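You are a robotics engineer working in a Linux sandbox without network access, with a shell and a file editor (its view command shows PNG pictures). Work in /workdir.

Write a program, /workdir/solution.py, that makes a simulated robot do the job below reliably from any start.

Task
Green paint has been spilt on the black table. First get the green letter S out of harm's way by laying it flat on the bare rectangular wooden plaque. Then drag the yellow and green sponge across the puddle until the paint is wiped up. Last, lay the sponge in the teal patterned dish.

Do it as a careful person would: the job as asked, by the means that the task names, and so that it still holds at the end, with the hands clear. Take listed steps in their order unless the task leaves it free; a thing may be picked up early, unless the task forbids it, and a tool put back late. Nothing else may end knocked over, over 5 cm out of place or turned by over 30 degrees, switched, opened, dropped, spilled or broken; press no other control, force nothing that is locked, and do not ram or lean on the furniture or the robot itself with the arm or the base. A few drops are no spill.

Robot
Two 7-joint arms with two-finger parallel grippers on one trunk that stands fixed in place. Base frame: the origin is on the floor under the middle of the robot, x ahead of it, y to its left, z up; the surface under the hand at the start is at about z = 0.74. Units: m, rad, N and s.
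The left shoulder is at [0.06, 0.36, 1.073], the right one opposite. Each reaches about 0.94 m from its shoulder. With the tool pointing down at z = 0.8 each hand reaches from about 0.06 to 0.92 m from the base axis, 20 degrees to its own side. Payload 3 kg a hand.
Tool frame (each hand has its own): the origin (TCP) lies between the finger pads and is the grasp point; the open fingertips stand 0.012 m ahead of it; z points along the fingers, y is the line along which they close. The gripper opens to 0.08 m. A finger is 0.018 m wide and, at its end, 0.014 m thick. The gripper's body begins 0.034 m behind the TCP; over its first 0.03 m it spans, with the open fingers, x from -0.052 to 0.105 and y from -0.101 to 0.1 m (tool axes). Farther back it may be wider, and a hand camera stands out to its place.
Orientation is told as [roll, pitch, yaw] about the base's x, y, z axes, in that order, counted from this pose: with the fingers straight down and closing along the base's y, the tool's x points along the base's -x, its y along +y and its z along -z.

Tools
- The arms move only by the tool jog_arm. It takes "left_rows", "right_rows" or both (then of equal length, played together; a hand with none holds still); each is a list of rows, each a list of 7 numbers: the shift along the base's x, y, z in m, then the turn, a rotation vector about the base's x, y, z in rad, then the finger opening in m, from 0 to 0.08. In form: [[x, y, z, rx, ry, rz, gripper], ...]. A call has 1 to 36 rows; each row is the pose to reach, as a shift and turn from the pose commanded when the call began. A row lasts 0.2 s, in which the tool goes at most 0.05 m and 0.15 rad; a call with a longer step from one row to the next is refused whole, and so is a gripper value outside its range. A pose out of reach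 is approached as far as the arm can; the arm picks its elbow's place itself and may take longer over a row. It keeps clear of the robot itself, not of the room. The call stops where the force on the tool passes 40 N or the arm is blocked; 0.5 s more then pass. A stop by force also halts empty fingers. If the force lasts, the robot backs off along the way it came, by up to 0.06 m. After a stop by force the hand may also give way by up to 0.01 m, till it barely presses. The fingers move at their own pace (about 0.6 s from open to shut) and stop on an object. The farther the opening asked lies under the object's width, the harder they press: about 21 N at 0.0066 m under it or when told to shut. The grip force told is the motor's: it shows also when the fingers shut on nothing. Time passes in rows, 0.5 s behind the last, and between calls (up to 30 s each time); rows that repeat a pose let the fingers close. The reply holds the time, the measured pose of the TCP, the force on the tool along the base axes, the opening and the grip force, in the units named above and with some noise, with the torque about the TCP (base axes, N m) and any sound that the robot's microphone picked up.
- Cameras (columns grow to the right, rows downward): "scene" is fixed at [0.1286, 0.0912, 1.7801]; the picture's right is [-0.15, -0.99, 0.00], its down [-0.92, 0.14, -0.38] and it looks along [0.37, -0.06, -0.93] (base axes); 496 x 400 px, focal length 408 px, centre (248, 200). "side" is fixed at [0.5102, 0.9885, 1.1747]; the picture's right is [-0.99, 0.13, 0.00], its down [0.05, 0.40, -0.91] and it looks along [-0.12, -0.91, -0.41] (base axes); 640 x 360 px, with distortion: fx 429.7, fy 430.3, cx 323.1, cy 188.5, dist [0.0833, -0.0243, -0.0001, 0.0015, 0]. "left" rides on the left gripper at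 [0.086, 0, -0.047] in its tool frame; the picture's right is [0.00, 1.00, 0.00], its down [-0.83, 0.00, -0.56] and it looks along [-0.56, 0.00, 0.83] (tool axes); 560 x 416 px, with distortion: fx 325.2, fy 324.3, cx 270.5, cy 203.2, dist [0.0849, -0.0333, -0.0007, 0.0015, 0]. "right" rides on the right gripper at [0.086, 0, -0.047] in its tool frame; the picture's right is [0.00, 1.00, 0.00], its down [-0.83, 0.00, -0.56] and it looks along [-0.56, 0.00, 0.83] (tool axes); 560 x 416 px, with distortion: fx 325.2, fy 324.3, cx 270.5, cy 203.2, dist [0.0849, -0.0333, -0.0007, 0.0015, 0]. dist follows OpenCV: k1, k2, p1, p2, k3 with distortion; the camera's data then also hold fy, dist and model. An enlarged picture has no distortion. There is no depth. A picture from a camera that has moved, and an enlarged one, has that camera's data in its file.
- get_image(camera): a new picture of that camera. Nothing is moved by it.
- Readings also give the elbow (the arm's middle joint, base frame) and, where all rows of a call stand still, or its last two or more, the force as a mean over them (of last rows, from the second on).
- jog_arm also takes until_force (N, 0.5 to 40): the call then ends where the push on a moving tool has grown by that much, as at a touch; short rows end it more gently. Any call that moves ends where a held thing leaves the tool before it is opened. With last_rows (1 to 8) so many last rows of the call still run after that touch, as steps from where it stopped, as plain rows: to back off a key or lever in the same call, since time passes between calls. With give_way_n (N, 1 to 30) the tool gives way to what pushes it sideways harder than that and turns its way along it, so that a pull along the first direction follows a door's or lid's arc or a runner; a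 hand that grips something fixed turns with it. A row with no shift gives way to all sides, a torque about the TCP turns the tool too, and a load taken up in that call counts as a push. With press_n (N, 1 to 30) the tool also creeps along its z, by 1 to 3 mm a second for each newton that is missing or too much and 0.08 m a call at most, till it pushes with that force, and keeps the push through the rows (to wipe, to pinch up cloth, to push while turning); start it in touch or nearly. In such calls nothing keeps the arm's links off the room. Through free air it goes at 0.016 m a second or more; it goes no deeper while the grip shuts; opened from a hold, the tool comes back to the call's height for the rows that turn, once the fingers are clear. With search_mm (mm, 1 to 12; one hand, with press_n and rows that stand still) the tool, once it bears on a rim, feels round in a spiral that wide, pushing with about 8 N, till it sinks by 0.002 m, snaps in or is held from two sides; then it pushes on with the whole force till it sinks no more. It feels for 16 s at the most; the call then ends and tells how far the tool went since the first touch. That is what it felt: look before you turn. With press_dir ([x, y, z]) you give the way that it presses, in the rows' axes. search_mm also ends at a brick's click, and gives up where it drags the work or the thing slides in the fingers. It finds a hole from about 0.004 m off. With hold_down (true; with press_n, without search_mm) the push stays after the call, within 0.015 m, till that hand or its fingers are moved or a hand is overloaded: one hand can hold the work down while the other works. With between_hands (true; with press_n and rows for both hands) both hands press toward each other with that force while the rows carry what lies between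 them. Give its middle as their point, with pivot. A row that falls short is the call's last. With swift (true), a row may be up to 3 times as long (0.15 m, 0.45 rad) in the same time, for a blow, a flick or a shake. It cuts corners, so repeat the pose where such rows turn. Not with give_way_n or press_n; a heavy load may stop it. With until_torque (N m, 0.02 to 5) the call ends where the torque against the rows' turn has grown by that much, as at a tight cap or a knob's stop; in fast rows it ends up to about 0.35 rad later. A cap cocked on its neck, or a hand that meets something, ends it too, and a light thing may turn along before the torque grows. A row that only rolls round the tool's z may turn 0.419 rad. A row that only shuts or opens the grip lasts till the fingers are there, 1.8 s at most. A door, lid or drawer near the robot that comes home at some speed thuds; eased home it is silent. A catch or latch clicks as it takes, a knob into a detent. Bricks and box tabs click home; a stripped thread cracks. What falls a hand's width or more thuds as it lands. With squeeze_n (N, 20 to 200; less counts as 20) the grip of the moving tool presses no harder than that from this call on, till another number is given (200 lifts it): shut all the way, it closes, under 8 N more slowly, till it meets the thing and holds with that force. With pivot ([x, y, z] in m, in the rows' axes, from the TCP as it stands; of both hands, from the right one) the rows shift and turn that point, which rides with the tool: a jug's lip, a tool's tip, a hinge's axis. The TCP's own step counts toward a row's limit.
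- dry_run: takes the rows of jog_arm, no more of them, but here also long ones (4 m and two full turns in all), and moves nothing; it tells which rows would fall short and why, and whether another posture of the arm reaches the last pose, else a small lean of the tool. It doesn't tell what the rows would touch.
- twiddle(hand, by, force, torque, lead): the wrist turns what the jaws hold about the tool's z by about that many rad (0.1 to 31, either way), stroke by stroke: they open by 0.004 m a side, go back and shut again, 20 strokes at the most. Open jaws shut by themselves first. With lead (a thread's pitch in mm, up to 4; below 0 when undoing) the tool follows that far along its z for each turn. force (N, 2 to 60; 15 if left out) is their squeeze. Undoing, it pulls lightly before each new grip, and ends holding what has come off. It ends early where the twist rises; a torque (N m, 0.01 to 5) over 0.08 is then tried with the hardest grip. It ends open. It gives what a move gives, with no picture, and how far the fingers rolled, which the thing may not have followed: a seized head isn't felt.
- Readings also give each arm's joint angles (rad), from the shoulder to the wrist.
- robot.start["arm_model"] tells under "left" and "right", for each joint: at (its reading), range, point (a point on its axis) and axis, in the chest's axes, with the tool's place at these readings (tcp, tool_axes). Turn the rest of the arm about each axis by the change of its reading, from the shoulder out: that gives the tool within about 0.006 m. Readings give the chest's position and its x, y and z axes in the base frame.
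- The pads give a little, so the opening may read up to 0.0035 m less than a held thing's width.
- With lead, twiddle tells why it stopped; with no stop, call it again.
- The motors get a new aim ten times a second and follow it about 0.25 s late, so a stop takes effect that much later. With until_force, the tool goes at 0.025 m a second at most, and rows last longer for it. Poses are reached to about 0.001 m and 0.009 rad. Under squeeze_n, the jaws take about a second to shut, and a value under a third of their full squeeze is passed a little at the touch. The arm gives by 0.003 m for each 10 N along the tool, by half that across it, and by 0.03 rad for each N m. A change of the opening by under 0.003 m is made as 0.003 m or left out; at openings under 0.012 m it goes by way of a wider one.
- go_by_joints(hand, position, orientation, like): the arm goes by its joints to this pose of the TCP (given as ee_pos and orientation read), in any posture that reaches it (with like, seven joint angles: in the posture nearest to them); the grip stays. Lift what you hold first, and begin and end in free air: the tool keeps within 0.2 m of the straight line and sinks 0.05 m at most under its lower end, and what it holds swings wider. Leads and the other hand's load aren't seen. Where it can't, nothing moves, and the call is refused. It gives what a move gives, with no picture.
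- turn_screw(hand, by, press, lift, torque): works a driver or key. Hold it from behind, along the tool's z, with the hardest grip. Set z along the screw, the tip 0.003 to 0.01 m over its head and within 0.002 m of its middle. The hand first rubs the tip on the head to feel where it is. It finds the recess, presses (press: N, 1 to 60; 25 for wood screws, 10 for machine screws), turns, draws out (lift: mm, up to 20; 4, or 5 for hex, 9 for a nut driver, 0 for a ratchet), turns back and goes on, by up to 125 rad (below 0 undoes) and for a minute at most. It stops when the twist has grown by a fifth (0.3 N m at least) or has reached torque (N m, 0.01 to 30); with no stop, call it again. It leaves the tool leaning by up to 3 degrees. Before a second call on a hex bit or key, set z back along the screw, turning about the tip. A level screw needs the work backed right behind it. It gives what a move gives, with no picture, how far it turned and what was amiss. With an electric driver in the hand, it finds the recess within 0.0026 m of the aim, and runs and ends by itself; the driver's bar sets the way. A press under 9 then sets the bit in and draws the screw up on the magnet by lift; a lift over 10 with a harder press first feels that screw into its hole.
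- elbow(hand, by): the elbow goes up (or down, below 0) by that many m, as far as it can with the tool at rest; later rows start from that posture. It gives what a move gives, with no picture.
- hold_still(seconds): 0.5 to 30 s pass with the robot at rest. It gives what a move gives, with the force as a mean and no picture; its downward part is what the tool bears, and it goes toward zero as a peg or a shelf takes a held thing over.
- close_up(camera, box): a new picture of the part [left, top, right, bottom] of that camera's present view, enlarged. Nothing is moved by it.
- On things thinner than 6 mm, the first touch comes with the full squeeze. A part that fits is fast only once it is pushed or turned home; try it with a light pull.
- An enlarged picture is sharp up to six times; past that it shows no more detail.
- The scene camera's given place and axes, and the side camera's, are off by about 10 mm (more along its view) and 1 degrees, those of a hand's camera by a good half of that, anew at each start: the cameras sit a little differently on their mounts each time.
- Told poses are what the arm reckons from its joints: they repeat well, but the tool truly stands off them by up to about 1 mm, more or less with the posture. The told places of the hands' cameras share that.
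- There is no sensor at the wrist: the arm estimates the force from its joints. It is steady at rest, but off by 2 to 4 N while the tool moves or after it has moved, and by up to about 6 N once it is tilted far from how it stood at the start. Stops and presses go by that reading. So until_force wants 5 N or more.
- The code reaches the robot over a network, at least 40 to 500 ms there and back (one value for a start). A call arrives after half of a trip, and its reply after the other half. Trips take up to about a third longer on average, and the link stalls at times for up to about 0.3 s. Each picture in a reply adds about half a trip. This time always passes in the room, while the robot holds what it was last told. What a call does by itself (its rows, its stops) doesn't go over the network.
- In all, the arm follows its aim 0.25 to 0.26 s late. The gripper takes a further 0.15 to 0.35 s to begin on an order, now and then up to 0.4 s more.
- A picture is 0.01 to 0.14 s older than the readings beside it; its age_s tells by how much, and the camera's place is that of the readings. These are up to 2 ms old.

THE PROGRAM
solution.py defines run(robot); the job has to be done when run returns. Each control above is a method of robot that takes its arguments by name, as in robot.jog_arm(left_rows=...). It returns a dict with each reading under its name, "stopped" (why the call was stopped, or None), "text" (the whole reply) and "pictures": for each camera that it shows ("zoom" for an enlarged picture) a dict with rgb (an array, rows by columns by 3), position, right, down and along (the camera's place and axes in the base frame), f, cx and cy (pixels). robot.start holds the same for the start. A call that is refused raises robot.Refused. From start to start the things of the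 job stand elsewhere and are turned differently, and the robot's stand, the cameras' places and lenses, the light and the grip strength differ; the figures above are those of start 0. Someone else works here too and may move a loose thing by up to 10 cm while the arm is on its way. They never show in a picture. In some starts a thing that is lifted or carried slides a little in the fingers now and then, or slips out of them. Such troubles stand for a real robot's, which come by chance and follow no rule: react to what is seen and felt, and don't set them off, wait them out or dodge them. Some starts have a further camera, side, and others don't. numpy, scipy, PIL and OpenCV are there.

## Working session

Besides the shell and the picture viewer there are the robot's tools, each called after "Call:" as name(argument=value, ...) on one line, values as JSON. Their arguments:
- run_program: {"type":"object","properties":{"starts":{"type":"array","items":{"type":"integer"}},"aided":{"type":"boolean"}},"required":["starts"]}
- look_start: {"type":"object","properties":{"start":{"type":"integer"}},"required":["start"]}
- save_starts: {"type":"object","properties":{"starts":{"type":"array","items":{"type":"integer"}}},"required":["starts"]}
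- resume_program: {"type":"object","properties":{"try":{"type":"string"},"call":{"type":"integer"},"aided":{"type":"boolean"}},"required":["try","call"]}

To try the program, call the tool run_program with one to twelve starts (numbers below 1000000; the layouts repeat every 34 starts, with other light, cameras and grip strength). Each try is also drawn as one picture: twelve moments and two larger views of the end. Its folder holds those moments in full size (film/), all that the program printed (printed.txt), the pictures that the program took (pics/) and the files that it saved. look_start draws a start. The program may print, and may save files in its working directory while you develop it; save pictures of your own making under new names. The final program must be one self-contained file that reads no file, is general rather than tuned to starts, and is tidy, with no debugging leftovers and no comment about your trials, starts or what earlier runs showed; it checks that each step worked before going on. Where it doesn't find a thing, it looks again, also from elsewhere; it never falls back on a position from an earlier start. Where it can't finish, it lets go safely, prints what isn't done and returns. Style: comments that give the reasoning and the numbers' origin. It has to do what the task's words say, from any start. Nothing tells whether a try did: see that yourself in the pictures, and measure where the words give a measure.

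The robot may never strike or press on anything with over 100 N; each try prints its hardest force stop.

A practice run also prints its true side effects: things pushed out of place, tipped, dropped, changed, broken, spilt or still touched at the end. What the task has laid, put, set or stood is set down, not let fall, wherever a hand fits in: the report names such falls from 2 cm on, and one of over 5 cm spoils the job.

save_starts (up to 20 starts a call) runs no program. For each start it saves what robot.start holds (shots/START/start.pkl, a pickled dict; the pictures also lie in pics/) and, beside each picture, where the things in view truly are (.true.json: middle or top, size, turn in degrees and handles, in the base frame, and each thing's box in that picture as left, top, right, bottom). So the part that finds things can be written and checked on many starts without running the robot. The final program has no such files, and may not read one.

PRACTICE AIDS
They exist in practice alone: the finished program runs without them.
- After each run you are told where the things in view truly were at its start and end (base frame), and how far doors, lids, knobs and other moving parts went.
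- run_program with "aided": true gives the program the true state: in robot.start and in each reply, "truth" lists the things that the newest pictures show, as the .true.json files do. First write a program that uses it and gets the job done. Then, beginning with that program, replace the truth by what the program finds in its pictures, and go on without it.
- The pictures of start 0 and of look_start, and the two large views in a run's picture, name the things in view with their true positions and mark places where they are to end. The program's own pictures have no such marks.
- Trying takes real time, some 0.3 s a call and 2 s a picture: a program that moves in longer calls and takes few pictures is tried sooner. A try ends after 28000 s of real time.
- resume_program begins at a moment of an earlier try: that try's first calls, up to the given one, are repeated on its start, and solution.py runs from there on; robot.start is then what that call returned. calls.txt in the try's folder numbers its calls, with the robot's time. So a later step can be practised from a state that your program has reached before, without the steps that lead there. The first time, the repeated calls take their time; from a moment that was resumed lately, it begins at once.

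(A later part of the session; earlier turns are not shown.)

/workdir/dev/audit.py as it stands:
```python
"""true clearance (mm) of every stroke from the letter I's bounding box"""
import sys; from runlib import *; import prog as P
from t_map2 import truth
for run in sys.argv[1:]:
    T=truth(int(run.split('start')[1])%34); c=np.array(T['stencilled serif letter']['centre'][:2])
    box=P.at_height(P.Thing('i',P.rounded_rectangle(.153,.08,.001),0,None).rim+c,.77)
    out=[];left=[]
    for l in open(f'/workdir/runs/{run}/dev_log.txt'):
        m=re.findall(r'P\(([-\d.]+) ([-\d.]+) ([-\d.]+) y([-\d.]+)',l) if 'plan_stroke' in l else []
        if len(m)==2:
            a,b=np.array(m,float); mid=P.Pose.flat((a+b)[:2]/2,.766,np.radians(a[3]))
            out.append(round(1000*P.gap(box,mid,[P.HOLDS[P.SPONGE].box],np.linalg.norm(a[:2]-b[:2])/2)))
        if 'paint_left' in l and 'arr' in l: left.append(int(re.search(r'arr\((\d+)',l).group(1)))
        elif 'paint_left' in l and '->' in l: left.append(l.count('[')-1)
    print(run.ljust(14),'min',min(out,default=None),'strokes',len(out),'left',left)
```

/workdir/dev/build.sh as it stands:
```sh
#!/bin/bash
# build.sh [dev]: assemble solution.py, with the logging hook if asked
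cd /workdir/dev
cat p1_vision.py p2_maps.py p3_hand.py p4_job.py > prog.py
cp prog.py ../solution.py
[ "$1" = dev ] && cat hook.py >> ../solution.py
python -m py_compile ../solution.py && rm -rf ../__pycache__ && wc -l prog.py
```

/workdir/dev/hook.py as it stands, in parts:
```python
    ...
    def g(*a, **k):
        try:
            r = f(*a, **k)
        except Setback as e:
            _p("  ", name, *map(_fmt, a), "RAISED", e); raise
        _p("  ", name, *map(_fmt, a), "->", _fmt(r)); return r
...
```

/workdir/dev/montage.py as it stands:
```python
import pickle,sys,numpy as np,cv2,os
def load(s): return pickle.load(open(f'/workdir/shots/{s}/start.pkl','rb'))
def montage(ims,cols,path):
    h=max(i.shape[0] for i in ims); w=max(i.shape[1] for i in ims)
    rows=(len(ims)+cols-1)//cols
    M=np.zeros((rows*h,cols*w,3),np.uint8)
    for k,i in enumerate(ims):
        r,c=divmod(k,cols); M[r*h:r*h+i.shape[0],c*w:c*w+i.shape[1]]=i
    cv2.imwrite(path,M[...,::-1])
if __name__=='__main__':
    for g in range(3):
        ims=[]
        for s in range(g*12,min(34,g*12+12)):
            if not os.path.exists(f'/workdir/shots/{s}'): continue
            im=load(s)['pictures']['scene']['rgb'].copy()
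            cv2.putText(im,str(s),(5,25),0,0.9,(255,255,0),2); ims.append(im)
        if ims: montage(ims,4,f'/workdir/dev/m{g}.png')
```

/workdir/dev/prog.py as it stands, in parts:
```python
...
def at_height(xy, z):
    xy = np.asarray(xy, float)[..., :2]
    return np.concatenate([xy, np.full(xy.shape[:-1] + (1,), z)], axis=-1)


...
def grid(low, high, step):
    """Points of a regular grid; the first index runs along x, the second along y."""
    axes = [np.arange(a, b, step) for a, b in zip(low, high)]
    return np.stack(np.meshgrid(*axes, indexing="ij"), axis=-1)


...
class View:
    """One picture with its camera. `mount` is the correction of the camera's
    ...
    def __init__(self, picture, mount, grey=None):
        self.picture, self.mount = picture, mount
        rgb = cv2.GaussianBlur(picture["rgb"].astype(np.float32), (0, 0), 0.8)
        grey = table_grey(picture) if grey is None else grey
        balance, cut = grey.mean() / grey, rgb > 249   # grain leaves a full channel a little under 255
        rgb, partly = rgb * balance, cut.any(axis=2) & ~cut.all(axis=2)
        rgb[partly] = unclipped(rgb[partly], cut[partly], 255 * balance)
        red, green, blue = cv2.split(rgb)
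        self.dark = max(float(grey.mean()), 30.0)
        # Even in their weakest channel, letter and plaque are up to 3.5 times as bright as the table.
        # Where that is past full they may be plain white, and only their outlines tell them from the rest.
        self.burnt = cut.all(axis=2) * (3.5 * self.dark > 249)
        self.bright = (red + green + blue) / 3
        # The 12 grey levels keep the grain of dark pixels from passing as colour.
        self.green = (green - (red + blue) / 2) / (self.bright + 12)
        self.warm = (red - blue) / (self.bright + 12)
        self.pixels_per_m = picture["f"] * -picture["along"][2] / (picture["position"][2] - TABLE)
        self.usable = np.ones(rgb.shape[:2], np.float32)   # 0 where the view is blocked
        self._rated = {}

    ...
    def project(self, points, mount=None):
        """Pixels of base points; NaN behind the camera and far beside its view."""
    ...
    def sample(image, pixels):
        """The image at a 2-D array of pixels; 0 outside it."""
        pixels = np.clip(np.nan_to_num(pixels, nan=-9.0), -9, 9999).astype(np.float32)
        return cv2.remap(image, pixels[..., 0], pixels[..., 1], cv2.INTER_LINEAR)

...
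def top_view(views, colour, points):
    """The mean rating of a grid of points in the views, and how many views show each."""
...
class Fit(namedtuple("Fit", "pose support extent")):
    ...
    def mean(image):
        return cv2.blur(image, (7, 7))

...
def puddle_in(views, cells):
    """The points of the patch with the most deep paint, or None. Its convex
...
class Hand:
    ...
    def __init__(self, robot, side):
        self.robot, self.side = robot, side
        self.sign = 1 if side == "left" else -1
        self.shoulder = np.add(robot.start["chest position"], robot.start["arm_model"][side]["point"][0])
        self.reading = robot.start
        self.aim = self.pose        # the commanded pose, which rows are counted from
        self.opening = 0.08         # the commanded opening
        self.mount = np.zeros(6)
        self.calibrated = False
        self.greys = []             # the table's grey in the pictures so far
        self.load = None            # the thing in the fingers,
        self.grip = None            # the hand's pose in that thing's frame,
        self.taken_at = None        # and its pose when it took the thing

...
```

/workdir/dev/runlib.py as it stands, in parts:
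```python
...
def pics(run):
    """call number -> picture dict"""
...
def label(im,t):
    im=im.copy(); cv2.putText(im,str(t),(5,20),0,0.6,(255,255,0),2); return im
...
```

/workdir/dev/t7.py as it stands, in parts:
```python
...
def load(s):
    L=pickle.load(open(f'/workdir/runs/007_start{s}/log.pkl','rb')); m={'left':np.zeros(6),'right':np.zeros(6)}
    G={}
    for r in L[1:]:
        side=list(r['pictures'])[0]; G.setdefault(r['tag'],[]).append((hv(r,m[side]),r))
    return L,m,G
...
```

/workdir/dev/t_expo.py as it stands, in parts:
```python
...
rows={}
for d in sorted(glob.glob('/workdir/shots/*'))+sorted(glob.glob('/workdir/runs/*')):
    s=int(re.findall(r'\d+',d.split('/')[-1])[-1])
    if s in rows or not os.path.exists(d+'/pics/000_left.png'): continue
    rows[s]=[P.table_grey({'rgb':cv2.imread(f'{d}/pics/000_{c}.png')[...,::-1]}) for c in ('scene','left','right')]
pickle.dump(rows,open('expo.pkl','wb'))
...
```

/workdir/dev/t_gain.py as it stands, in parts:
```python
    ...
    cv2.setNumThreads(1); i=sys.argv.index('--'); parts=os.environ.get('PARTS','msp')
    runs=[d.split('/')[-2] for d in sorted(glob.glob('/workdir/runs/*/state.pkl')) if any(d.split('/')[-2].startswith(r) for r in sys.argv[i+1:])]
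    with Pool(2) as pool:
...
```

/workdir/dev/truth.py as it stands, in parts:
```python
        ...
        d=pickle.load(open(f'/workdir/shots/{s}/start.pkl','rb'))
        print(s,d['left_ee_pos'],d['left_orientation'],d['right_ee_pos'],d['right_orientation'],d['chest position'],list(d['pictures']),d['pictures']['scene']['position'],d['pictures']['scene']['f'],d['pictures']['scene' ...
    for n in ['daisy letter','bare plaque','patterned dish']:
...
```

```bash
cd /workdir/dev && cat > t_end2.py <<'E'
"""top view of the puddle's place before and after, without dev logs"""
import sys; from runlib import *; import prog as P
ims=[]
for run in sys.argv[1:]:
    pp=pics(run); ks=sorted(pp); cams=''.join(pp[k]['cam'][0] for k in ks)
    sc=P.View(pp[ks[cams.index('s')]],np.zeros(6)); r=P.puddle_in([sc],P.at_height(P.grid(*P.WORK_AREA,P.CELL),.74))
    i=cams.rfind('llllr')
    if i<0 or r is None: print(run,'no paint check'); continue
    m=r.mean(0); cells=P.at_height(P.grid(m[:2]-.17,m[:2]+.17,.00113),.74)
    vs=[P.View(pp[k],np.zeros(6)) for k in ks[i:i+4]]
    im=np.sort([v.sample(v.picture['rgb'],v.project(cells)) for v in vs],axis=0)[1:3].mean(0)
    im=np.clip(im*min(2.5,70/np.median(im)),0,255).astype(np.uint8)
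    was=(P.top_view([sc],P.paint,cells)[0]>.5).astype(np.uint8)
    c=max(cv2.findContours(was,0,1)[0],key=cv2.contourArea)
    for q in c[::12,0]: cv2.circle(im,tuple(map(int,q)),0,(255,60,60),-1)
    ims.append(label(im,run))
montage(ims,6,'a.png')
E
python t_end2.py $(ls ../runs | grep -E '^023|^028'); python audit.py $(ls ../runs | grep ^028)
```

```text
023_start215 no paint check
028_start1002  min 14 strokes 4 left [321, 4]
028_start1038  min 14 strokes 6 left [258, 0]
028_start1042  min 5 strokes 4 left [342, 1]
028_start1048  min 13 strokes 5 left [366, 13, 0]
028_start1054  min 16 strokes 6 left [265, 0]
028_start1061  min 5 strokes 4 left [331, 0]
028_start1070  min 14 strokes 5 left [325, 3]
028_start1072  min 15 strokes 4 left [271, 4]
028_start1078  min 16 strokes 4 left [231, 0]
028_start215   min 13 strokes 5 left [362, 4]
028_start24    min 14 strokes 5 left [286, 0]
028_start61    min 14 strokes 4 left [336, 0]
```

View /workdir/dev/a.png

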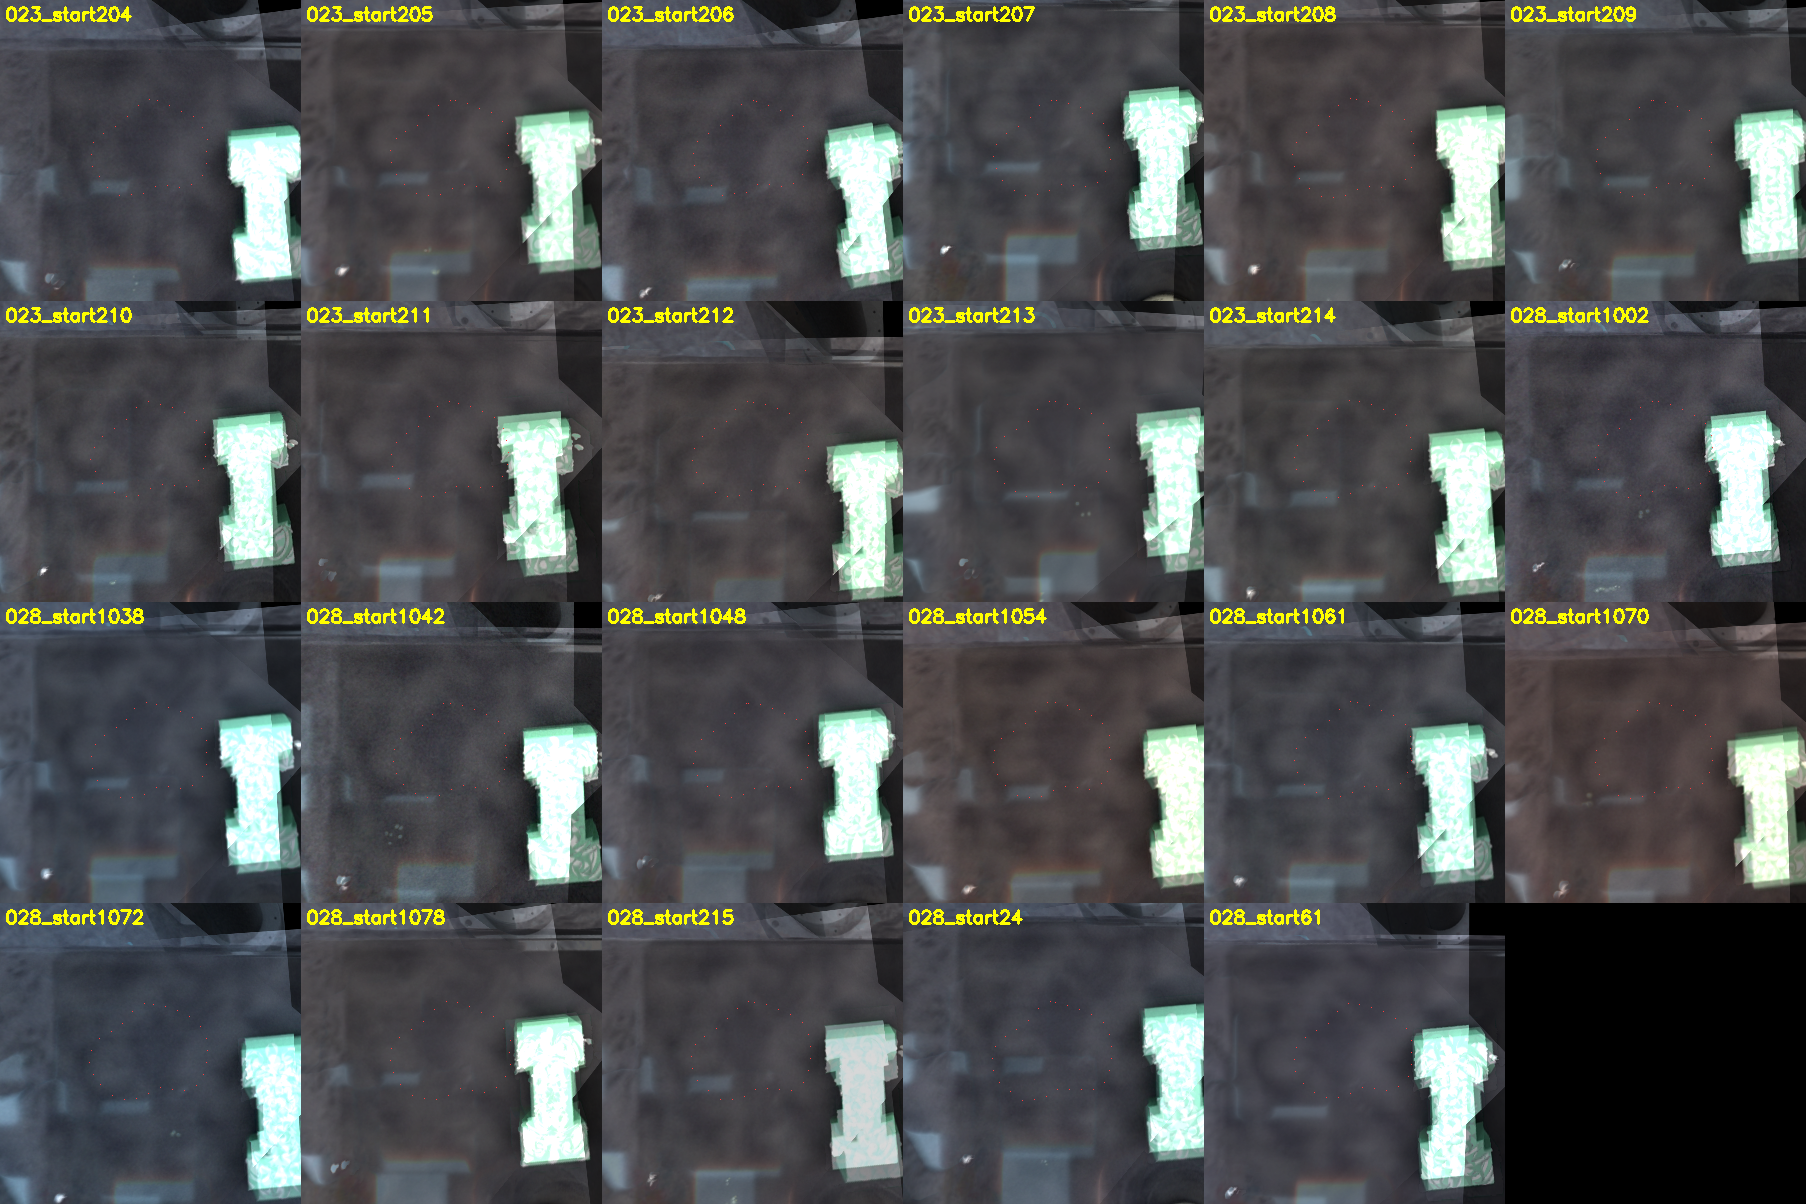

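```bash
cd /workdir/dev && cat > t_cam.py <<'E'
from runlib import *
import os
rows={}
for d in sorted(glob.glob('/workdir/shots/*'))+sorted(glob.glob('/workdir/runs/*')):
    s=int(re.findall(r'\d+',d.split('/')[-1])[-1])
    if s in rows or not os.path.exists(d+'/pics/000_left.png'): continue
    r={}
    for c in ('scene','left','right'):
        im=cv2.imread(f'{d}/pics/000_{c}.png').astype(np.float32); g=im.mean(2); j=json.load(open(f'{d}/pics/000_{c}.json'))
        hp=g-cv2.medianBlur(g,5); dark=cv2.blur(g,(9,9))<np.percentile(g,35)
        r[c+' grain']=np.mean(np.minimum(np.abs(hp[dark]),8))/g[dark].mean()*50
        gr=lambda x:np.percentile(np.hypot(cv2.Sobel(x,-1,1,0,ksize=1),cv2.Sobel(x,-1,0,1,ksize=1)),99.7)
        r[c+' sharp']=gr(g)/gr(cv2.GaussianBlur(g,(0,0),2))
        r[c+' f']=j['f']; r[c+' w']=im.shape[1]; r[c+' h']=im.shape[0]; r[c+' cy']=j['cy']
        if c!='scene': r[c+' alongz']=j['along'][2]; r[c+' k1']=(j.get('dist') or [0])[0]
        else: r['scene z']=j['position'][2]; r['scene alongz']=j['along'][2]
    rows[s]=r
for k in rows[0]:
    o=sorted(rows,key=lambda s:rows[s][k]); print(k.ljust(14),np.percentile([rows[s][k] for s in rows],[0,5,50,95,100]).round(2),o[:4],o[-4:])
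st=[pickle.load(open(f,'rb')) for f in glob.glob('/workdir/shots/*/start.pkl')]
print('chest',np.ptp([s['chest position'] for s in st],axis=0),'cam off',np.ptp([np.linalg.norm(np.subtract(s['pictures']['left']['position'],s['left_ee_pos'])) for s in st]))
print('start z',np.percentile([[s['left_ee_pos'][2],s['right_ee_pos'][2]] for s in st],[0,100]))
E
python t_cam.py
```

```text
scene grain    [0.9  1.11 1.67 2.6  3.12] [19, 1048, 148, 3] [210, 1024, 68, 118]
scene sharp    [2.72 2.9  3.46 4.21 4.4 ] [79, 28, 107, 105] [209, 9, 1023, 58]
scene f        [277.5 324.9 442.  549.5 549.5] [1078, 121, 17, 1057] [180, 211, 212, 214]
scene w        [496. 496. 496. 496. 496.] [0, 1, 10, 1000] [211, 212, 213, 214]
scene h        [400. 400. 400. 400. 400.] [0, 1, 10, 1000] [211, 212, 213, 214]
scene cy       [200. 200. 200. 200. 200.] [0, 1, 10, 1000] [211, 212, 213, 214]
scene z        [1.41 1.75 1.81 2.19 2.24] [79, 146, 215, 1059] [156, 1071, 1024, 1058]
scene alongz   [-1.   -1.   -0.96 -0.91 -0.58] [142, 1058, 12, 107] [1052, 1069, 146, 79]
left grain     [0.51 0.72 1.19 2.17 3.58] [1052, 1030, 120, 75] [146, 127, 1002, 1042]
left sharp     [1.81 1.89 2.47 3.11 3.22] [1063, 52, 148, 9] [51, 75, 123, 1049]
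left f         [325.2 325.2 325.2 325.2 325.2] [0, 1, 10, 1000] [211, 212, 213, 214]
left w         [560. 560. 560. 560. 560.] [0, 1, 10, 1000] [211, 212, 213, 214]
left h         [416. 416. 416. 416. 416.] [0, 1, 10, 1000] [211, 212, 213, 214]
left cy        [203.2 203.2 203.2 203.2 203.2] [0, 1, 10, 1000] [211, 212, 213, 214]
left alongz    [-0.83 -0.83 -0.83 -0.83 -0.82] [118, 215, 1026, 1022] [121, 206, 113, 135]
left k1        [0.08 0.08 0.08 0.08 0.08] [0, 1, 10, 1000] [211, 212, 213, 214]
right grain    [0.44 0.56 1.01 1.9  2.  ] [1053, 129, 29, 184] [142, 1028, 22, 117]
right sharp    [1.78 1.95 2.43 3.04 3.22] [68, 1009, 204, 1042] [133, 31, 7, 1022]
right f        [325.2 325.2 325.2 325.2 325.2] [0, 1, 10, 1000] [211, 212, 213, 214]
right w        [560. 560. 560. 560. 560.] [0, 1, 10, 1000] [211, 212, 213, 214]
right h        [416. 416. 416. 416. 416.] [0, 1, 10, 1000] [211, 212, 213, 214]
right cy       [203.2 203.2 203.2 203.2 203.2] [0, 1, 10, 1000] [211, 212, 213, 214]
right alongz   [-0.83 -0.83 -0.83 -0.83 -0.82] [58, 1022, 1059, 118] [109, 91, 146, 135]
right k1       [0.08 0.08 0.08 0.08 0.08] [0, 1, 10, 1000] [211, 212, 213, 214]
chest [0.0005 0.0004 0.0004] cam off 0.005805868184109331
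start z [0.9513 1.061 ]
```

```bash
cd /workdir/dev && ./build.sh && cd .. && awk 'length>120{print FILENAME": "FNR": "length}' solution.py; sed -n '/^def table_grey/,/def rated/p' solution.py; tail -3 solution.py; md5sum solution.py; cp solution.py dev/final_v2.py
```

```text
1200 prog.py
def table_grey(picture):
    """The colour of the dark, dull pixels, which are table and floor. It gives
    the white balance, and the level that brightness is judged against."""
    rgb = cv2.GaussianBlur(picture["rgb"].astype(np.float32), (0, 0), 0.8)
    high, low = rgb.max(axis=2), rgb.min(axis=2)
    greenish = rgb[..., 1] - rgb.mean(axis=2) > 0.07 * (high + 12)
    dull = (high < np.percentile(high, 60)) & (high - low < 0.35 * high + 3) & ~greenish
    return np.median(rgb[dull], axis=0) + 1 if dull.any() else np.full(3, 50, np.float32)


# The ratios of red, green and blue in the pale things: white ones, letter, plaque and paint.
TINTS = np.float32([(1, 1, 1), (1, 1.44, 1.16), (1.73, 1.43, 1), (1.1, 1.22, 1)])


def unclipped(pixels, cut, full):
    """Pixels with the channels restored that a bright camera has `cut` off at `full`.
    They are worked out from the other channels, by the tint that explains the pixel best."""
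    levels = np.sum(pixels / TINTS[:, None] * ~cut, axis=2) / np.sum(~cut, axis=1)
    guesses = levels[..., None] * TINTS[:, None]
    errors = np.linalg.norm(np.minimum(guesses, full) - pixels, axis=2)
    return np.maximum(pixels, cut * guesses[errors.argmin(axis=0), np.arange(len(pixels))])


class View:
    """One picture with its camera. `mount` is the correction of the camera's
    told pose (turn, then shift, in its own axes), shared by all its pictures."""

    def __init__(self, picture, mount, grey=None):
        self.picture, self.mount = picture, mount
        rgb = cv2.GaussianBlur(picture["rgb"].astype(np.float32), (0, 0), 0.8)
        grey = table_grey(picture) if grey is None else grey
        balance, cut = grey.mean() / grey, rgb > 249   # grain leaves a full channel a little under 255
        rgb, partly = rgb * balance, cut.any(axis=2) & ~cut.all(axis=2)
        rgb[partly] = unclipped(rgb[partly], cut[partly], 255 * balance)
        red, green, blue = cv2.split(rgb)
        self.dark = max(float(grey.mean()), 30.0)
        # Even in their weakest channel, letter and plaque are up to 3.5 times as bright as the table.
        # Where that is past full they may be plain white, and only their outlines tell them from the rest.
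        self.burnt = cut.all(axis=2) * (3.5 * self.dark > 249)
        self.bright = (red + green + blue) / 3
        # The 12 grey levels keep the grain of dark pixels from passing as colour.
        self.green = (green - (red + blue) / 2) / (self.bright + 12)
        self.warm = (red - blue) / (self.bright + 12)
        self.pixels_per_m = picture["f"] * -picture["along"][2] / (picture["position"][2] - TABLE)
        self.usable = np.ones(rgb.shape[:2], np.float32)   # 0 where the view is blocked
        self._rated = {}

    def rated(self, colour):
                                      (wiped, "the paint is not all wiped up"),
                                      (sponge, "the sponge is not in the dish")) if not done]
    print("Not done: " + "; ".join(undone) if undone else "Done.")
454d4124803de4c9335e2ea7d7a2d135  solution.py
```

Call:
run_program(starts=[216,217,218,219,220,221,222,223,224,225,226,227], aided=false)

```text
start 216: the program ran to its end; ended at 437 s after 177 calls; force stops 0; side effects: none; picture: runs/029_start216/film.png
truly, at the start (base frame, m): daisy letter middle [0.688, -0.026, 0.758], turned -90.0 degrees; bare plaque middle [0.468, 0.339, 0.749], turned 83.0 degrees; sponge middle [0.476, -0.192, 0.756]; patterned dish top [0.487, -0.433, 0.745], turned 126.0 degrees; mosaic letter middle [0.668, 0.272, 0.755], turned -90.0 degrees; tub lid middle [0.754, 0.11, 0.789], turned -144.0 degrees; patterned dish middle [0.487, -0.433, 0.75], turned 126.0 degrees; stencilled serif letter middle [0.563, 0.106, 0.755], turned -90.0 degrees; filler tub middle [0.754, 0.11, 0.765], turned -144.0 degrees; stencilled tee letter middle [0.665, 0.399, 0.755], turned -90.0 degrees; filler crumb middle [0.662, -0.132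, 0.741], turned -39.0 degrees; flowered mug middle [0.761, -0.195, 0.791], turned -154.0 degrees; jar lid middle [0.917, 0.284, 0.819], turned -155.0 degrees; sage paint jar middle [0.917, 0.284, 0.782], turned -155.0 degrees; jar lid middle [0.878, 0.032, 0.805], turned -97.0 degrees; filler crumb middle [0.586, 0.489, 0.741], turned 14.0 degrees
truly, at the end (base frame, m): daisy letter middle [0.466, 0.34, 0.776], turned -4.0 degrees; bare plaque middle [0.468, 0.339, 0.749], turned 83.0 degrees; sponge middle [0.485, -0.433, 0.761]; patterned dish top [0.487, -0.433, 0.745], turned 126.0 degrees; patterned dish middle [0.487, -0.433, 0.75], turned 126.0 degrees; filler crumb middle [0.586, 0.489, 0.741], turned 14.0 degrees; stencilled tee letter middle [0.665, 0.399, 0.755], turned -90.0 degrees
truly, parts that move: phone cover turns from 0 (shut) to 175 (open) degrees: -0 at the start, -0 to -0 on the way, -0 at the end
the letter S slipped out of the fingers
Done.

start 217: the program ran to its end; ended at 367 s after 151 calls; force stops 0; side effects: none; picture: runs/029_start217/film.png
truly, at the start (base frame, m): daisy letter middle [0.644, 0.042, 0.758], turned -89.0 degrees; bare plaque middle [0.447, 0.433, 0.749], turned 76.0 degrees; sponge middle [0.472, -0.058, 0.756]; patterned dish top [0.467, -0.334, 0.745], turned -83.0 degrees; flowered mug middle [0.711, -0.095, 0.791], turned -154.0 degrees; mosaic letter middle [0.618, 0.372, 0.755], turned -90.0 degrees; tub lid middle [0.704, 0.21, 0.789], turned -144.0 degrees; filler crumb middle [0.612, -0.032, 0.741], turned -39.0 degrees; stencilled serif letter middle [0.513, 0.206, 0.755], turned -90.0 degrees; filler tub middle [0.704, 0.21, 0.765], turned -144.0 degrees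; stencilled tee letter middle [0.615, 0.499, 0.755], turned -90.0 degrees; patterned dish middle [0.467, -0.334, 0.75], turned -83.0 degrees; jar lid middle [0.867, 0.384, 0.819], turned -155.0 degrees; sage paint jar middle [0.867, 0.384, 0.782], turned -155.0 degrees; jar lid middle [0.828, 0.132, 0.805], turned -97.0 degrees; painted crate middle [0.88, -0.339, 0.829], turned -150.0 degrees
truly, at the end (base frame, m): daisy letter middle [0.446, 0.433, 0.776], turned -13.0 degrees; bare plaque middle [0.447, 0.433, 0.749], turned 76.0 degrees; sponge middle [0.463, -0.29, 0.761]; patterned dish top [0.467, -0.334, 0.745], turned -83.0 degrees; filler crumb middle [0.536, 0.589, 0.741], turned 14.0 degrees; stencilled tee letter middle [0.615, 0.499, 0.755], turned -90.0 degrees; patterned dish middle [0.467, -0.334, 0.75], turned -83.0 degrees; mosaic letter middle [0.618, 0.372, 0.755], turned -90.0 degrees
truly, parts that move: phone cover turns from 0 (shut) to 175 (open) degrees: -0 at the start, -0 to -0 on the way, -0 at the end
Done.

start 218: the program ran to its end; ended at 570 s after 209 calls; force stops 0; side effects: none; picture: runs/029_start218/film.png
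truly, at the start (base frame, m): daisy letter middle [0.688, 0.024, 0.758], turned -90.0 degrees; bare plaque middle [0.453, 0.345, 0.749], turned 94.0 degrees; sponge middle [0.457, -0.193, 0.756]; patterned dish top [0.48, -0.371, 0.745], turned -86.0 degrees; mosaic letter middle [0.668, 0.322, 0.755], turned -90.0 degrees; stencilled serif letter middle [0.563, 0.156, 0.755], turned -90.0 degrees; tub lid middle [0.754, 0.16, 0.789], turned -144.0 degrees; stencilled tee letter middle [0.665, 0.449, 0.755], turned -90.0 degrees; filler tub middle [0.754, 0.16, 0.765], turned -144.0 degrees; patterned dish middle [0.48, -0.371, 0.75], turned -86.0 degrees; flowered mug middle [0.761, -0.145, 0.791], turned -154.0 degrees; jar lid middle [0.917, 0.334, 0.819], turned -155.0 degrees; filler crumb middle [0.662, -0.082, 0.741], turned -39.0 degrees; jar lid middle [0.878, 0.082, 0.805], turned -97.0 degrees; sage paint jar middle [0.917, 0.334, 0.782], turned -155.0 degrees; mint paint jar middle [0.878, 0.082, 0.775], turned -97.0 degrees
truly, at the end (base frame, m): daisy letter middle [0.454, 0.344, 0.776], turned 5.0 degrees; bare plaque middle [0.453, 0.345, 0.749], turned 94.0 degrees; sponge middle [0.481, -0.37, 0.761]; patterned dish top [0.48, -0.371, 0.745], turned -86.0 degrees; patterned dish middle [0.48, -0.371, 0.75], turned -86.0 degrees; stencilled tee letter middle [0.665, 0.449, 0.755], turned -90.0 degrees
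truly, parts that move: phone cover turns from 0 (shut) to 175 (open) degrees: -0 at the start, -0 to -0 on the way, -0 at the end
the letter S has moved
Done.

start 219: the program ran to its end; ended at 381 s after 159 calls; force stops 0; side effects: none; picture: runs/029_start219/film.png
truly, at the start (base frame, m): daisy letter middle [0.638, 0.024, 0.758], turned -90.0 degrees; bare plaque middle [0.457, 0.407, 0.749], turned 93.0 degrees; sponge middle [0.513, -0.169, 0.756]; patterned dish top [0.388, -0.376, 0.745], turned -83.0 degrees; mosaic letter middle [0.618, 0.322, 0.755], turned -90.0 degrees; tub lid middle [0.704, 0.16, 0.789], turned -144.0 degrees; flowered mug middle [0.711, -0.145, 0.791], turned -154.0 degrees; stencilled serif letter middle [0.513, 0.156, 0.755], turned -90.0 degrees; filler tub middle [0.704, 0.16, 0.765], turned -144.0 degrees; filler crumb middle [0.612, -0.082, 0.741], turned -39.0 degrees; stencilled tee letter middle [0.615, 0.449, 0.755], turned -90.0 degrees; patterned dish middle [0.388, -0.376, 0.75], turned -83.0 degrees; jar lid middle [0.867, 0.334, 0.819], turned -155.0 degrees; jar lid middle [0.828, 0.082, 0.805], turned -97.0 degrees; sage paint jar middle [0.867, 0.334, 0.782], turned -155.0 degrees; mint paint jar middle [0.828, 0.082, 0.775], turned -97.0 degrees
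truly, at the end (base frame, m): daisy letter middle [0.456, 0.407, 0.776], turned 6.0 degrees; bare plaque middle [0.457, 0.407, 0.749], turned 93.0 degrees; sponge middle [0.387, -0.376, 0.761]; patterned dish top [0.388, -0.376, 0.745], turned -83.0 degrees; filler crumb middle [0.536, 0.539, 0.741], turned 14.0 degrees; stencilled tee letter middle [0.615, 0.449, 0.755], turned -90.0 degrees; patterned dish middle [0.388, -0.376, 0.75], turned -83.0 degrees; mosaic letter middle [0.618, 0.322, 0.755], turned -90.0 degrees
truly, parts that move: phone cover turns from 0 (shut) to 175 (open) degrees: -0 at the start, -0 to -0 on the way, -0 at the end
Done.

start 220: the program ran to its end; ended at 354 s after 150 calls; force stops 0; side effects: none; picture: runs/029_start220/film.png
truly, at the start (base frame, m): daisy letter middle [0.722, 0.005, 0.758], turned 96.0 degrees; bare plaque middle [0.463, 0.39, 0.749], turned 90.0 degrees; sponge middle [0.447, -0.118, 0.756]; patterned dish top [0.478, -0.417, 0.745], turned 81.0 degrees; stencilled serif letter middle [0.563, 0.157, 0.755], turned -90.0 degrees; filler crumb middle [0.519, 0.202, 0.741], turned -90.0 degrees; mosaic letter middle [0.668, 0.323, 0.755], turned -90.0 degrees; tub lid middle [0.754, 0.161, 0.789], turned -144.0 degrees; flowered mug middle [0.761, -0.145, 0.791], turned -154.0 degrees; filler tub middle [0.754, 0.161, 0.765], turned -144.0 degrees; filler crumb middle [0.662, -0.082, 0.741], turned -39.0 degrees; stencilled tee letter middle [0.665, 0.449, 0.755], turned -90.0 degrees; patterned dish middle [0.478, -0.417, 0.75], turned 81.0 degrees; jar lid middle [0.878, 0.083, 0.805], turned -97.0 degrees; jar lid middle [0.917, 0.334, 0.819], turned -155.0 degrees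; mint paint jar middle [0.878, 0.083, 0.775], turned -97.0 degrees
truly, at the end (base frame, m): daisy letter middle [0.465, 0.391, 0.776], turned -178.0 degrees; bare plaque middle [0.463, 0.39, 0.749], turned 90.0 degrees; sponge middle [0.478, -0.415, 0.761]; patterned dish top [0.478, -0.417, 0.745], turned 81.0 degrees; filler crumb middle [0.586, 0.539, 0.741], turned 14.0 degrees; patterned dish middle [0.478, -0.417, 0.75], turned 81.0 degrees; stencilled tee letter middle [0.665, 0.449, 0.755], turned -90.0 degrees
truly, parts that move: phone cover turns from 0 (shut) to 175 (open) degrees: -0 at the start, -0 to -0 on the way, -0 at the end
Done.

start 221: the program ran to its end; ended at 390 s after 159 calls; force stops 0; side effects: none; picture: runs/029_start221/film.png
truly, at the start (base frame, m): daisy letter middle [0.64, 0.014, 0.758], turned -96.0 degrees; bare plaque middle [0.423, 0.407, 0.749], turned 54.0 degrees; sponge middle [0.47, -0.14, 0.756]; patterned dish top [0.395, -0.394, 0.745], turned -92.0 degrees; tub lid middle [0.704, 0.16, 0.789], turned -144.0 degrees; stencilled serif letter middle [0.513, 0.156, 0.755], turned -90.0 degrees; filler tub middle [0.704, 0.16, 0.765], turned -144.0 degrees; flowered mug middle [0.711, -0.145, 0.791], turned -154.0 degrees; mosaic letter middle [0.618, 0.322, 0.755], turned -90.0 degrees; jar lid middle [0.828, 0.082, 0.805], turned -97.0 degrees; filler crumb middle [0.612, -0.082, 0.741], turned -39.0 degrees; mint paint jar middle [0.828, 0.082, 0.775], turned -97.0 degrees; painted crate middle [0.88, -0.389, 0.829], turned -150.0 degrees; stencilled tee letter middle [0.615, 0.449, 0.755], turned -90.0 degrees; jar lid middle [0.867, 0.334, 0.819], turned -155.0 degrees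; patterned dish middle [0.395, -0.394, 0.75], turned -92.0 degrees
truly, at the end (base frame, m): daisy letter middle [0.421, 0.408, 0.776], turned -34.0 degrees; bare plaque middle [0.423, 0.407, 0.749], turned 54.0 degrees; sponge middle [0.394, -0.393, 0.761]; patterned dish top [0.395, -0.394, 0.745], turned -92.0 degrees; filler crumb middle [0.536, 0.539, 0.741], turned 14.0 degrees; patterned dish middle [0.395, -0.394, 0.75], turned -92.0 degrees; stencilled tee letter middle [0.615, 0.449, 0.755], turned -90.0 degrees; mosaic letter middle [0.618, 0.322, 0.755], turned -90.0 degrees
truly, parts that move: phone cover turns from 0 (shut) to 175 (open) degrees: -0 at the start, -0 to -0 on the way, -0 at the end
Done.

start 222: the program ran to its end; ended at 422 s after 164 calls; force stops 0; side effects: none; picture: runs/029_start222/film.png
truly, at the start (base frame, m): daisy letter middle [0.638, 0.074, 0.758], turned -90.0 degrees; bare plaque middle [0.426, 0.399, 0.749], turned 61.0 degrees; sponge middle [0.457, -0.108, 0.756]; patterned dish top [0.418, -0.323, 0.745], turned 52.0 degrees; flowered mug middle [0.711, -0.095, 0.791], turned -154.0 degrees; tub lid middle [0.704, 0.21, 0.789], turned -144.0 degrees; mosaic letter middle [0.618, 0.372, 0.755], turned -90.0 degrees; stencilled serif letter middle [0.513, 0.206, 0.755], turned -90.0 degrees; filler tub middle [0.704, 0.21, 0.765], turned -144.0 degrees; filler crumb middle [0.612, -0.032, 0.741], turned -39.0 degrees; patterned dish middle [0.418, -0.323, 0.75], turned 52.0 degrees; stencilled tee letter middle [0.615, 0.499, 0.755], turned -90.0 degrees; jar lid middle [0.867, 0.384, 0.819], turned -155.0 degrees; jar lid middle [0.828, 0.132, 0.805], turned -97.0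 degrees; painted crate middle [0.88, -0.339, 0.829], turned -150.0 degrees; sage paint jar middle [0.867, 0.384, 0.782], turned -155.0 degrees
truly, at the end (base frame, m): daisy letter middle [0.426, 0.399, 0.776], turned -29.0 degrees; bare plaque middle [0.426, 0.399, 0.749], turned 61.0 degrees; sponge middle [0.418, -0.323, 0.761]; patterned dish top [0.418, -0.323, 0.745], turned 52.0 degrees; stencilled tee letter middle [0.615, 0.499, 0.755], turned -90.0 degrees; mosaic letter middle [0.618, 0.372, 0.755], turned -90.0 degrees; patterned dish middle [0.418, -0.323, 0.75], turned 52.0 degrees
truly, parts that move: phone cover turns from 0 (shut) to 175 (open) degrees: -0 at the start, -0 to -0 on the way, -0 at the end
Done.

start 223: the program ran to its end; ended at 481 s after 187 calls; force stops 0; side effects: none; picture: runs/029_start223/film.png
truly, at the start (base frame, m): daisy letter middle [0.638, 0.074, 0.758], turned -90.0 degrees; bare plaque middle [0.408, 0.418, 0.749], turned 179.0 degrees; sponge middle [0.411, -0.076, 0.756]; patterned dish top [0.465, -0.299, 0.745], turned -88.0 degrees; flowered mug middle [0.711, -0.095, 0.791], turned -154.0 degrees; stencilled serif letter middle [0.513, 0.206, 0.755], turned -90.0 degrees; filler crumb middle [0.612, -0.032, 0.741], turned -39.0 degrees; mosaic letter middle [0.618, 0.372, 0.755], turned -90.0 degrees; filler crumb middle [0.469, 0.252, 0.741], turned -90.0 degrees; tub lid middle [0.704, 0.21, 0.789], turned -144.0 degrees; painted crate middle [0.88, -0.339, 0.829], turned -150.0 degrees; patterned dish middle [0.465, -0.299, 0.75], turned -88.0 degrees; filler tub middle [0.704, 0.21, 0.765], turned -144.0 degrees; stencilled tee letter middle [0.615, 0.499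, 0.755], turned -90.0 degrees; bottle cap middle [0.945, 0.098, 0.934], turned -119.0 degrees; jar lid middle [0.828, 0.132, 0.805], turned -97.0 degrees
truly, at the end (base frame, m): daisy letter middle [0.408, 0.42, 0.776], turned -89.0 degrees; bare plaque middle [0.408, 0.418, 0.749], turned 179.0 degrees; sponge middle [0.463, -0.286, 0.761]; patterned dish top [0.465, -0.299, 0.745], turned -88.0 degrees; stencilled tee letter middle [0.615, 0.499, 0.755], turned -90.0 degrees; mosaic letter middle [0.618, 0.372, 0.755], turned -90.0 degrees; patterned dish middle [0.465, -0.299, 0.75], turned -88.0 degrees
truly, parts that move: phone cover turns from 0 (shut) to 175 (open) degrees: -0 at the start, -0 to -0 on the way, -0 at the end
the letter S has moved
Done.

start 224: the program ran to its end; ended at 383 s after 156 calls; force stops 0; side effects: none; picture: runs/029_start224/film.png
truly, at the start (base frame, m): daisy letter middle [0.688, 0.024, 0.758], turned -90.0 degrees; bare plaque middle [0.478, 0.422, 0.749], turned 106.0 degrees; sponge middle [0.462, -0.129, 0.756]; patterned dish top [0.544, -0.373, 0.745], turned 86.0 degrees; patterned dish middle [0.544, -0.373, 0.75], turned 86.0 degrees; stencilled serif letter middle [0.563, 0.157, 0.755], turned -90.0 degrees; filler crumb middle [0.519, 0.202, 0.741], turned -90.0 degrees; flowered mug middle [0.761, -0.145, 0.791], turned -154.0 degrees; filler crumb middle [0.662, -0.082, 0.741], turned -39.0 degrees; tub lid middle [0.754, 0.161, 0.789], turned -144.0 degrees; mosaic letter middle [0.668, 0.323, 0.755], turned -90.0 degrees; filler tub middle [0.754, 0.161, 0.765], turned -144.0 degrees; stencilled tee letter middle [0.665, 0.449, 0.755], turned -90.0 degrees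; painted crate middle [0.93, -0.389, 0.829], turned -150.0 degrees
truly, at the end (base frame, m): daisy letter middle [0.476, 0.422, 0.776], turned 18.0 degrees; bare plaque middle [0.478, 0.422, 0.749], turned 106.0 degrees; sponge middle [0.547, -0.332, 0.761]; patterned dish top [0.544, -0.373, 0.745], turned 86.0 degrees; filler crumb middle [0.586, 0.539, 0.741], turned 14.0 degrees; patterned dish middle [0.544, -0.373, 0.75], turned 86.0 degrees; stencilled tee letter middle [0.665, 0.449, 0.755], turned -90.0 degrees
truly, parts that move: phone cover turns from 0 (shut) to 175 (open) degrees: -0 at the start, -0 to -0 on the way, -0 at the end
Done.

start 225: the program ran to its end; ended at 401 s after 160 calls; force stops 0; side effects: none; picture: runs/029_start225/film.png
truly, at the start (base frame, m): daisy letter middle [0.671, 0.02, 0.758], turned 91.0 degrees; bare plaque middle [0.495, 0.388, 0.749], turned 68.0 degrees; sponge middle [0.469, -0.11, 0.756]; patterned dish top [0.471, -0.429, 0.745], turned 75.0 degrees; stencilled serif letter middle [0.563, 0.156, 0.755], turned -90.0 degrees; filler crumb middle [0.519, 0.202, 0.741], turned -90.0 degrees; mosaic letter middle [0.668, 0.322, 0.755], turned -90.0 degrees; tub lid middle [0.754, 0.16, 0.789], turned -144.0 degrees; filler tub middle [0.754, 0.16, 0.765], turned -144.0 degrees; stencilled tee letter middle [0.665, 0.449, 0.755], turned -90.0 degrees; patterned dish middle [0.471, -0.429, 0.75], turned 75.0 degrees; jar lid middle [0.878, 0.082, 0.805], turned -97.0 degrees; jar lid middle [0.917, 0.334, 0.819], turned -155.0 degrees; mint paint jar middle [0.878, 0.082, 0.775], turned -97.0 degrees; filler crumb middle [0.662, -0.082, 0.741], turned -39.0 degrees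; flowered mug middle [0.761, -0.145, 0.791], turned -154.0 degrees
truly, at the end (base frame, m): daisy letter middle [0.497, 0.387, 0.776], turned 160.0 degrees; bare plaque middle [0.495, 0.388, 0.749], turned 68.0 degrees; sponge middle [0.471, -0.429, 0.761]; patterned dish top [0.471, -0.429, 0.745], turned 75.0 degrees; filler crumb middle [0.586, 0.539, 0.741], turned 14.0 degrees; patterned dish middle [0.471, -0.429, 0.75], turned 75.0 degrees; stencilled tee letter middle [0.665, 0.449, 0.755], turned -90.0 degrees
truly, parts that move: phone cover turns from 0 (shut) to 175 (open) degrees: -0 at the start, -0 to -0 on the way, -0 at the end
Done.

start 226: the program ran to its end; ended at 383 s after 153 calls; force stops 0; side effects: none; picture: runs/029_start226/film.png
truly, at the start (base frame, m): daisy letter middle [0.638, 0.024, 0.758], turned -90.0 degrees; bare plaque middle [0.412, 0.361, 0.749], turned -5.0 degrees; sponge middle [0.405, -0.122, 0.756]; patterned dish top [0.401, -0.39, 0.745], turned -84.0 degrees; mosaic letter middle [0.618, 0.322, 0.755], turned -90.0 degrees; stencilled serif letter middle [0.513, 0.156, 0.755], turned -90.0 degrees; tub lid middle [0.704, 0.16, 0.789], turned -144.0 degrees; flowered mug middle [0.711, -0.145, 0.791], turned -154.0 degrees; filler crumb middle [0.612, -0.082, 0.741], turned -39.0 degrees; patterned dish middle [0.401, -0.39, 0.75], turned -84.0 degrees; filler tub middle [0.704, 0.16, 0.765], turned -144.0 degrees; stencilled tee letter middle [0.615, 0.449, 0.755], turned -90.0 degrees; jar lid middle [0.867, 0.334, 0.819], turned -155.0 degrees; jar lid middle [0.828, 0.082, 0.805], turned -97.0 degrees; sage paint jar middle [0.867, 0.334, 0.782], turned -155.0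 degrees; mint paint jar middle [0.828, 0.082, 0.775], turned -97.0 degrees
truly, at the end (base frame, m): daisy letter middle [0.412, 0.363, 0.776], turned -93.0 degrees; bare plaque middle [0.412, 0.361, 0.749], turned -5.0 degrees; sponge middle [0.401, -0.389, 0.761]; patterned dish top [0.401, -0.39, 0.745], turned -84.0 degrees; patterned dish middle [0.401, -0.39, 0.75], turned -84.0 degrees; stencilled tee letter middle [0.615, 0.449, 0.755], turned -90.0 degrees; mosaic letter middle [0.618, 0.322, 0.755], turned -90.0 degrees
truly, parts that move: phone cover turns from 0 (shut) to 175 (open) degrees: -0 at the start, -0 to -0 on the way, -0 at the end
Done.

start 227: the program ran to its end; ended at 419 s after 154 calls; force stops 0; side effects: none; picture: runs/029_start227/film.png
truly, at the start (base frame, m): daisy letter middle [0.588, 0.024, 0.758], turned -90.0 degrees; bare plaque middle [0.36, 0.402, 0.749], turned -6.0 degrees; sponge middle [0.382, -0.149, 0.756]; patterned dish top [0.383, -0.348, 0.745], turned -150.0 degrees; tub lid middle [0.654, 0.16, 0.789], turned -144.0 degrees; filler tub middle [0.654, 0.16, 0.765], turned -144.0 degrees; patterned dish middle [0.383, -0.348, 0.75], turned -150.0 degrees; mosaic letter middle [0.568, 0.323, 0.755], turned -90.0 degrees; flowered mug middle [0.661, -0.145, 0.791], turned -154.0 degrees; jar lid middle [0.817, 0.334, 0.819], turned -155.0 degrees; jar lid middle [0.778, 0.082, 0.805], turned -97.0 degrees; stencilled serif letter middle [0.463, 0.157, 0.755], turned -90.0 degrees; filler crumb middle [0.562, -0.082, 0.741], turned -39.0 degrees; sage paint jar middle [0.817, 0.334, 0.782], turned -155.0 degrees; mint paint jar middle [0.778, 0.082, 0.775], turned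 -97.0 degrees; stencilled tee letter middle [0.565, 0.449, 0.755], turned -90.0 degrees
truly, at the end (base frame, m): daisy letter middle [0.359, 0.403, 0.776], turned -96.0 degrees; bare plaque middle [0.36, 0.402, 0.749], turned -6.0 degrees; sponge middle [0.383, -0.347, 0.761]; patterned dish top [0.383, -0.348, 0.745], turned -150.0 degrees; filler crumb middle [0.486, 0.539, 0.741], turned 14.0 degrees; stencilled tee letter middle [0.565, 0.449, 0.755], turned -90.0 degrees; patterned dish middle [0.383, -0.348, 0.75], turned -150.0 degrees; mosaic letter middle [0.568, 0.323, 0.755], turned -90.0 degrees; banding wheel head middle [0.69, 0.86, 0.792], turned to -0.0 degrees (shut 0.0, open 360.0)
truly, parts that move: banding wheel head turns from 0 (shut) to 360 (open) degrees: -0 at the start, -0 to -0 on the way, -0 at the end; phone cover turns from 0 (shut) to 175 (open) degrees: -0 at the start, -0 to -0 on the way, -0 at the end
Done.
```

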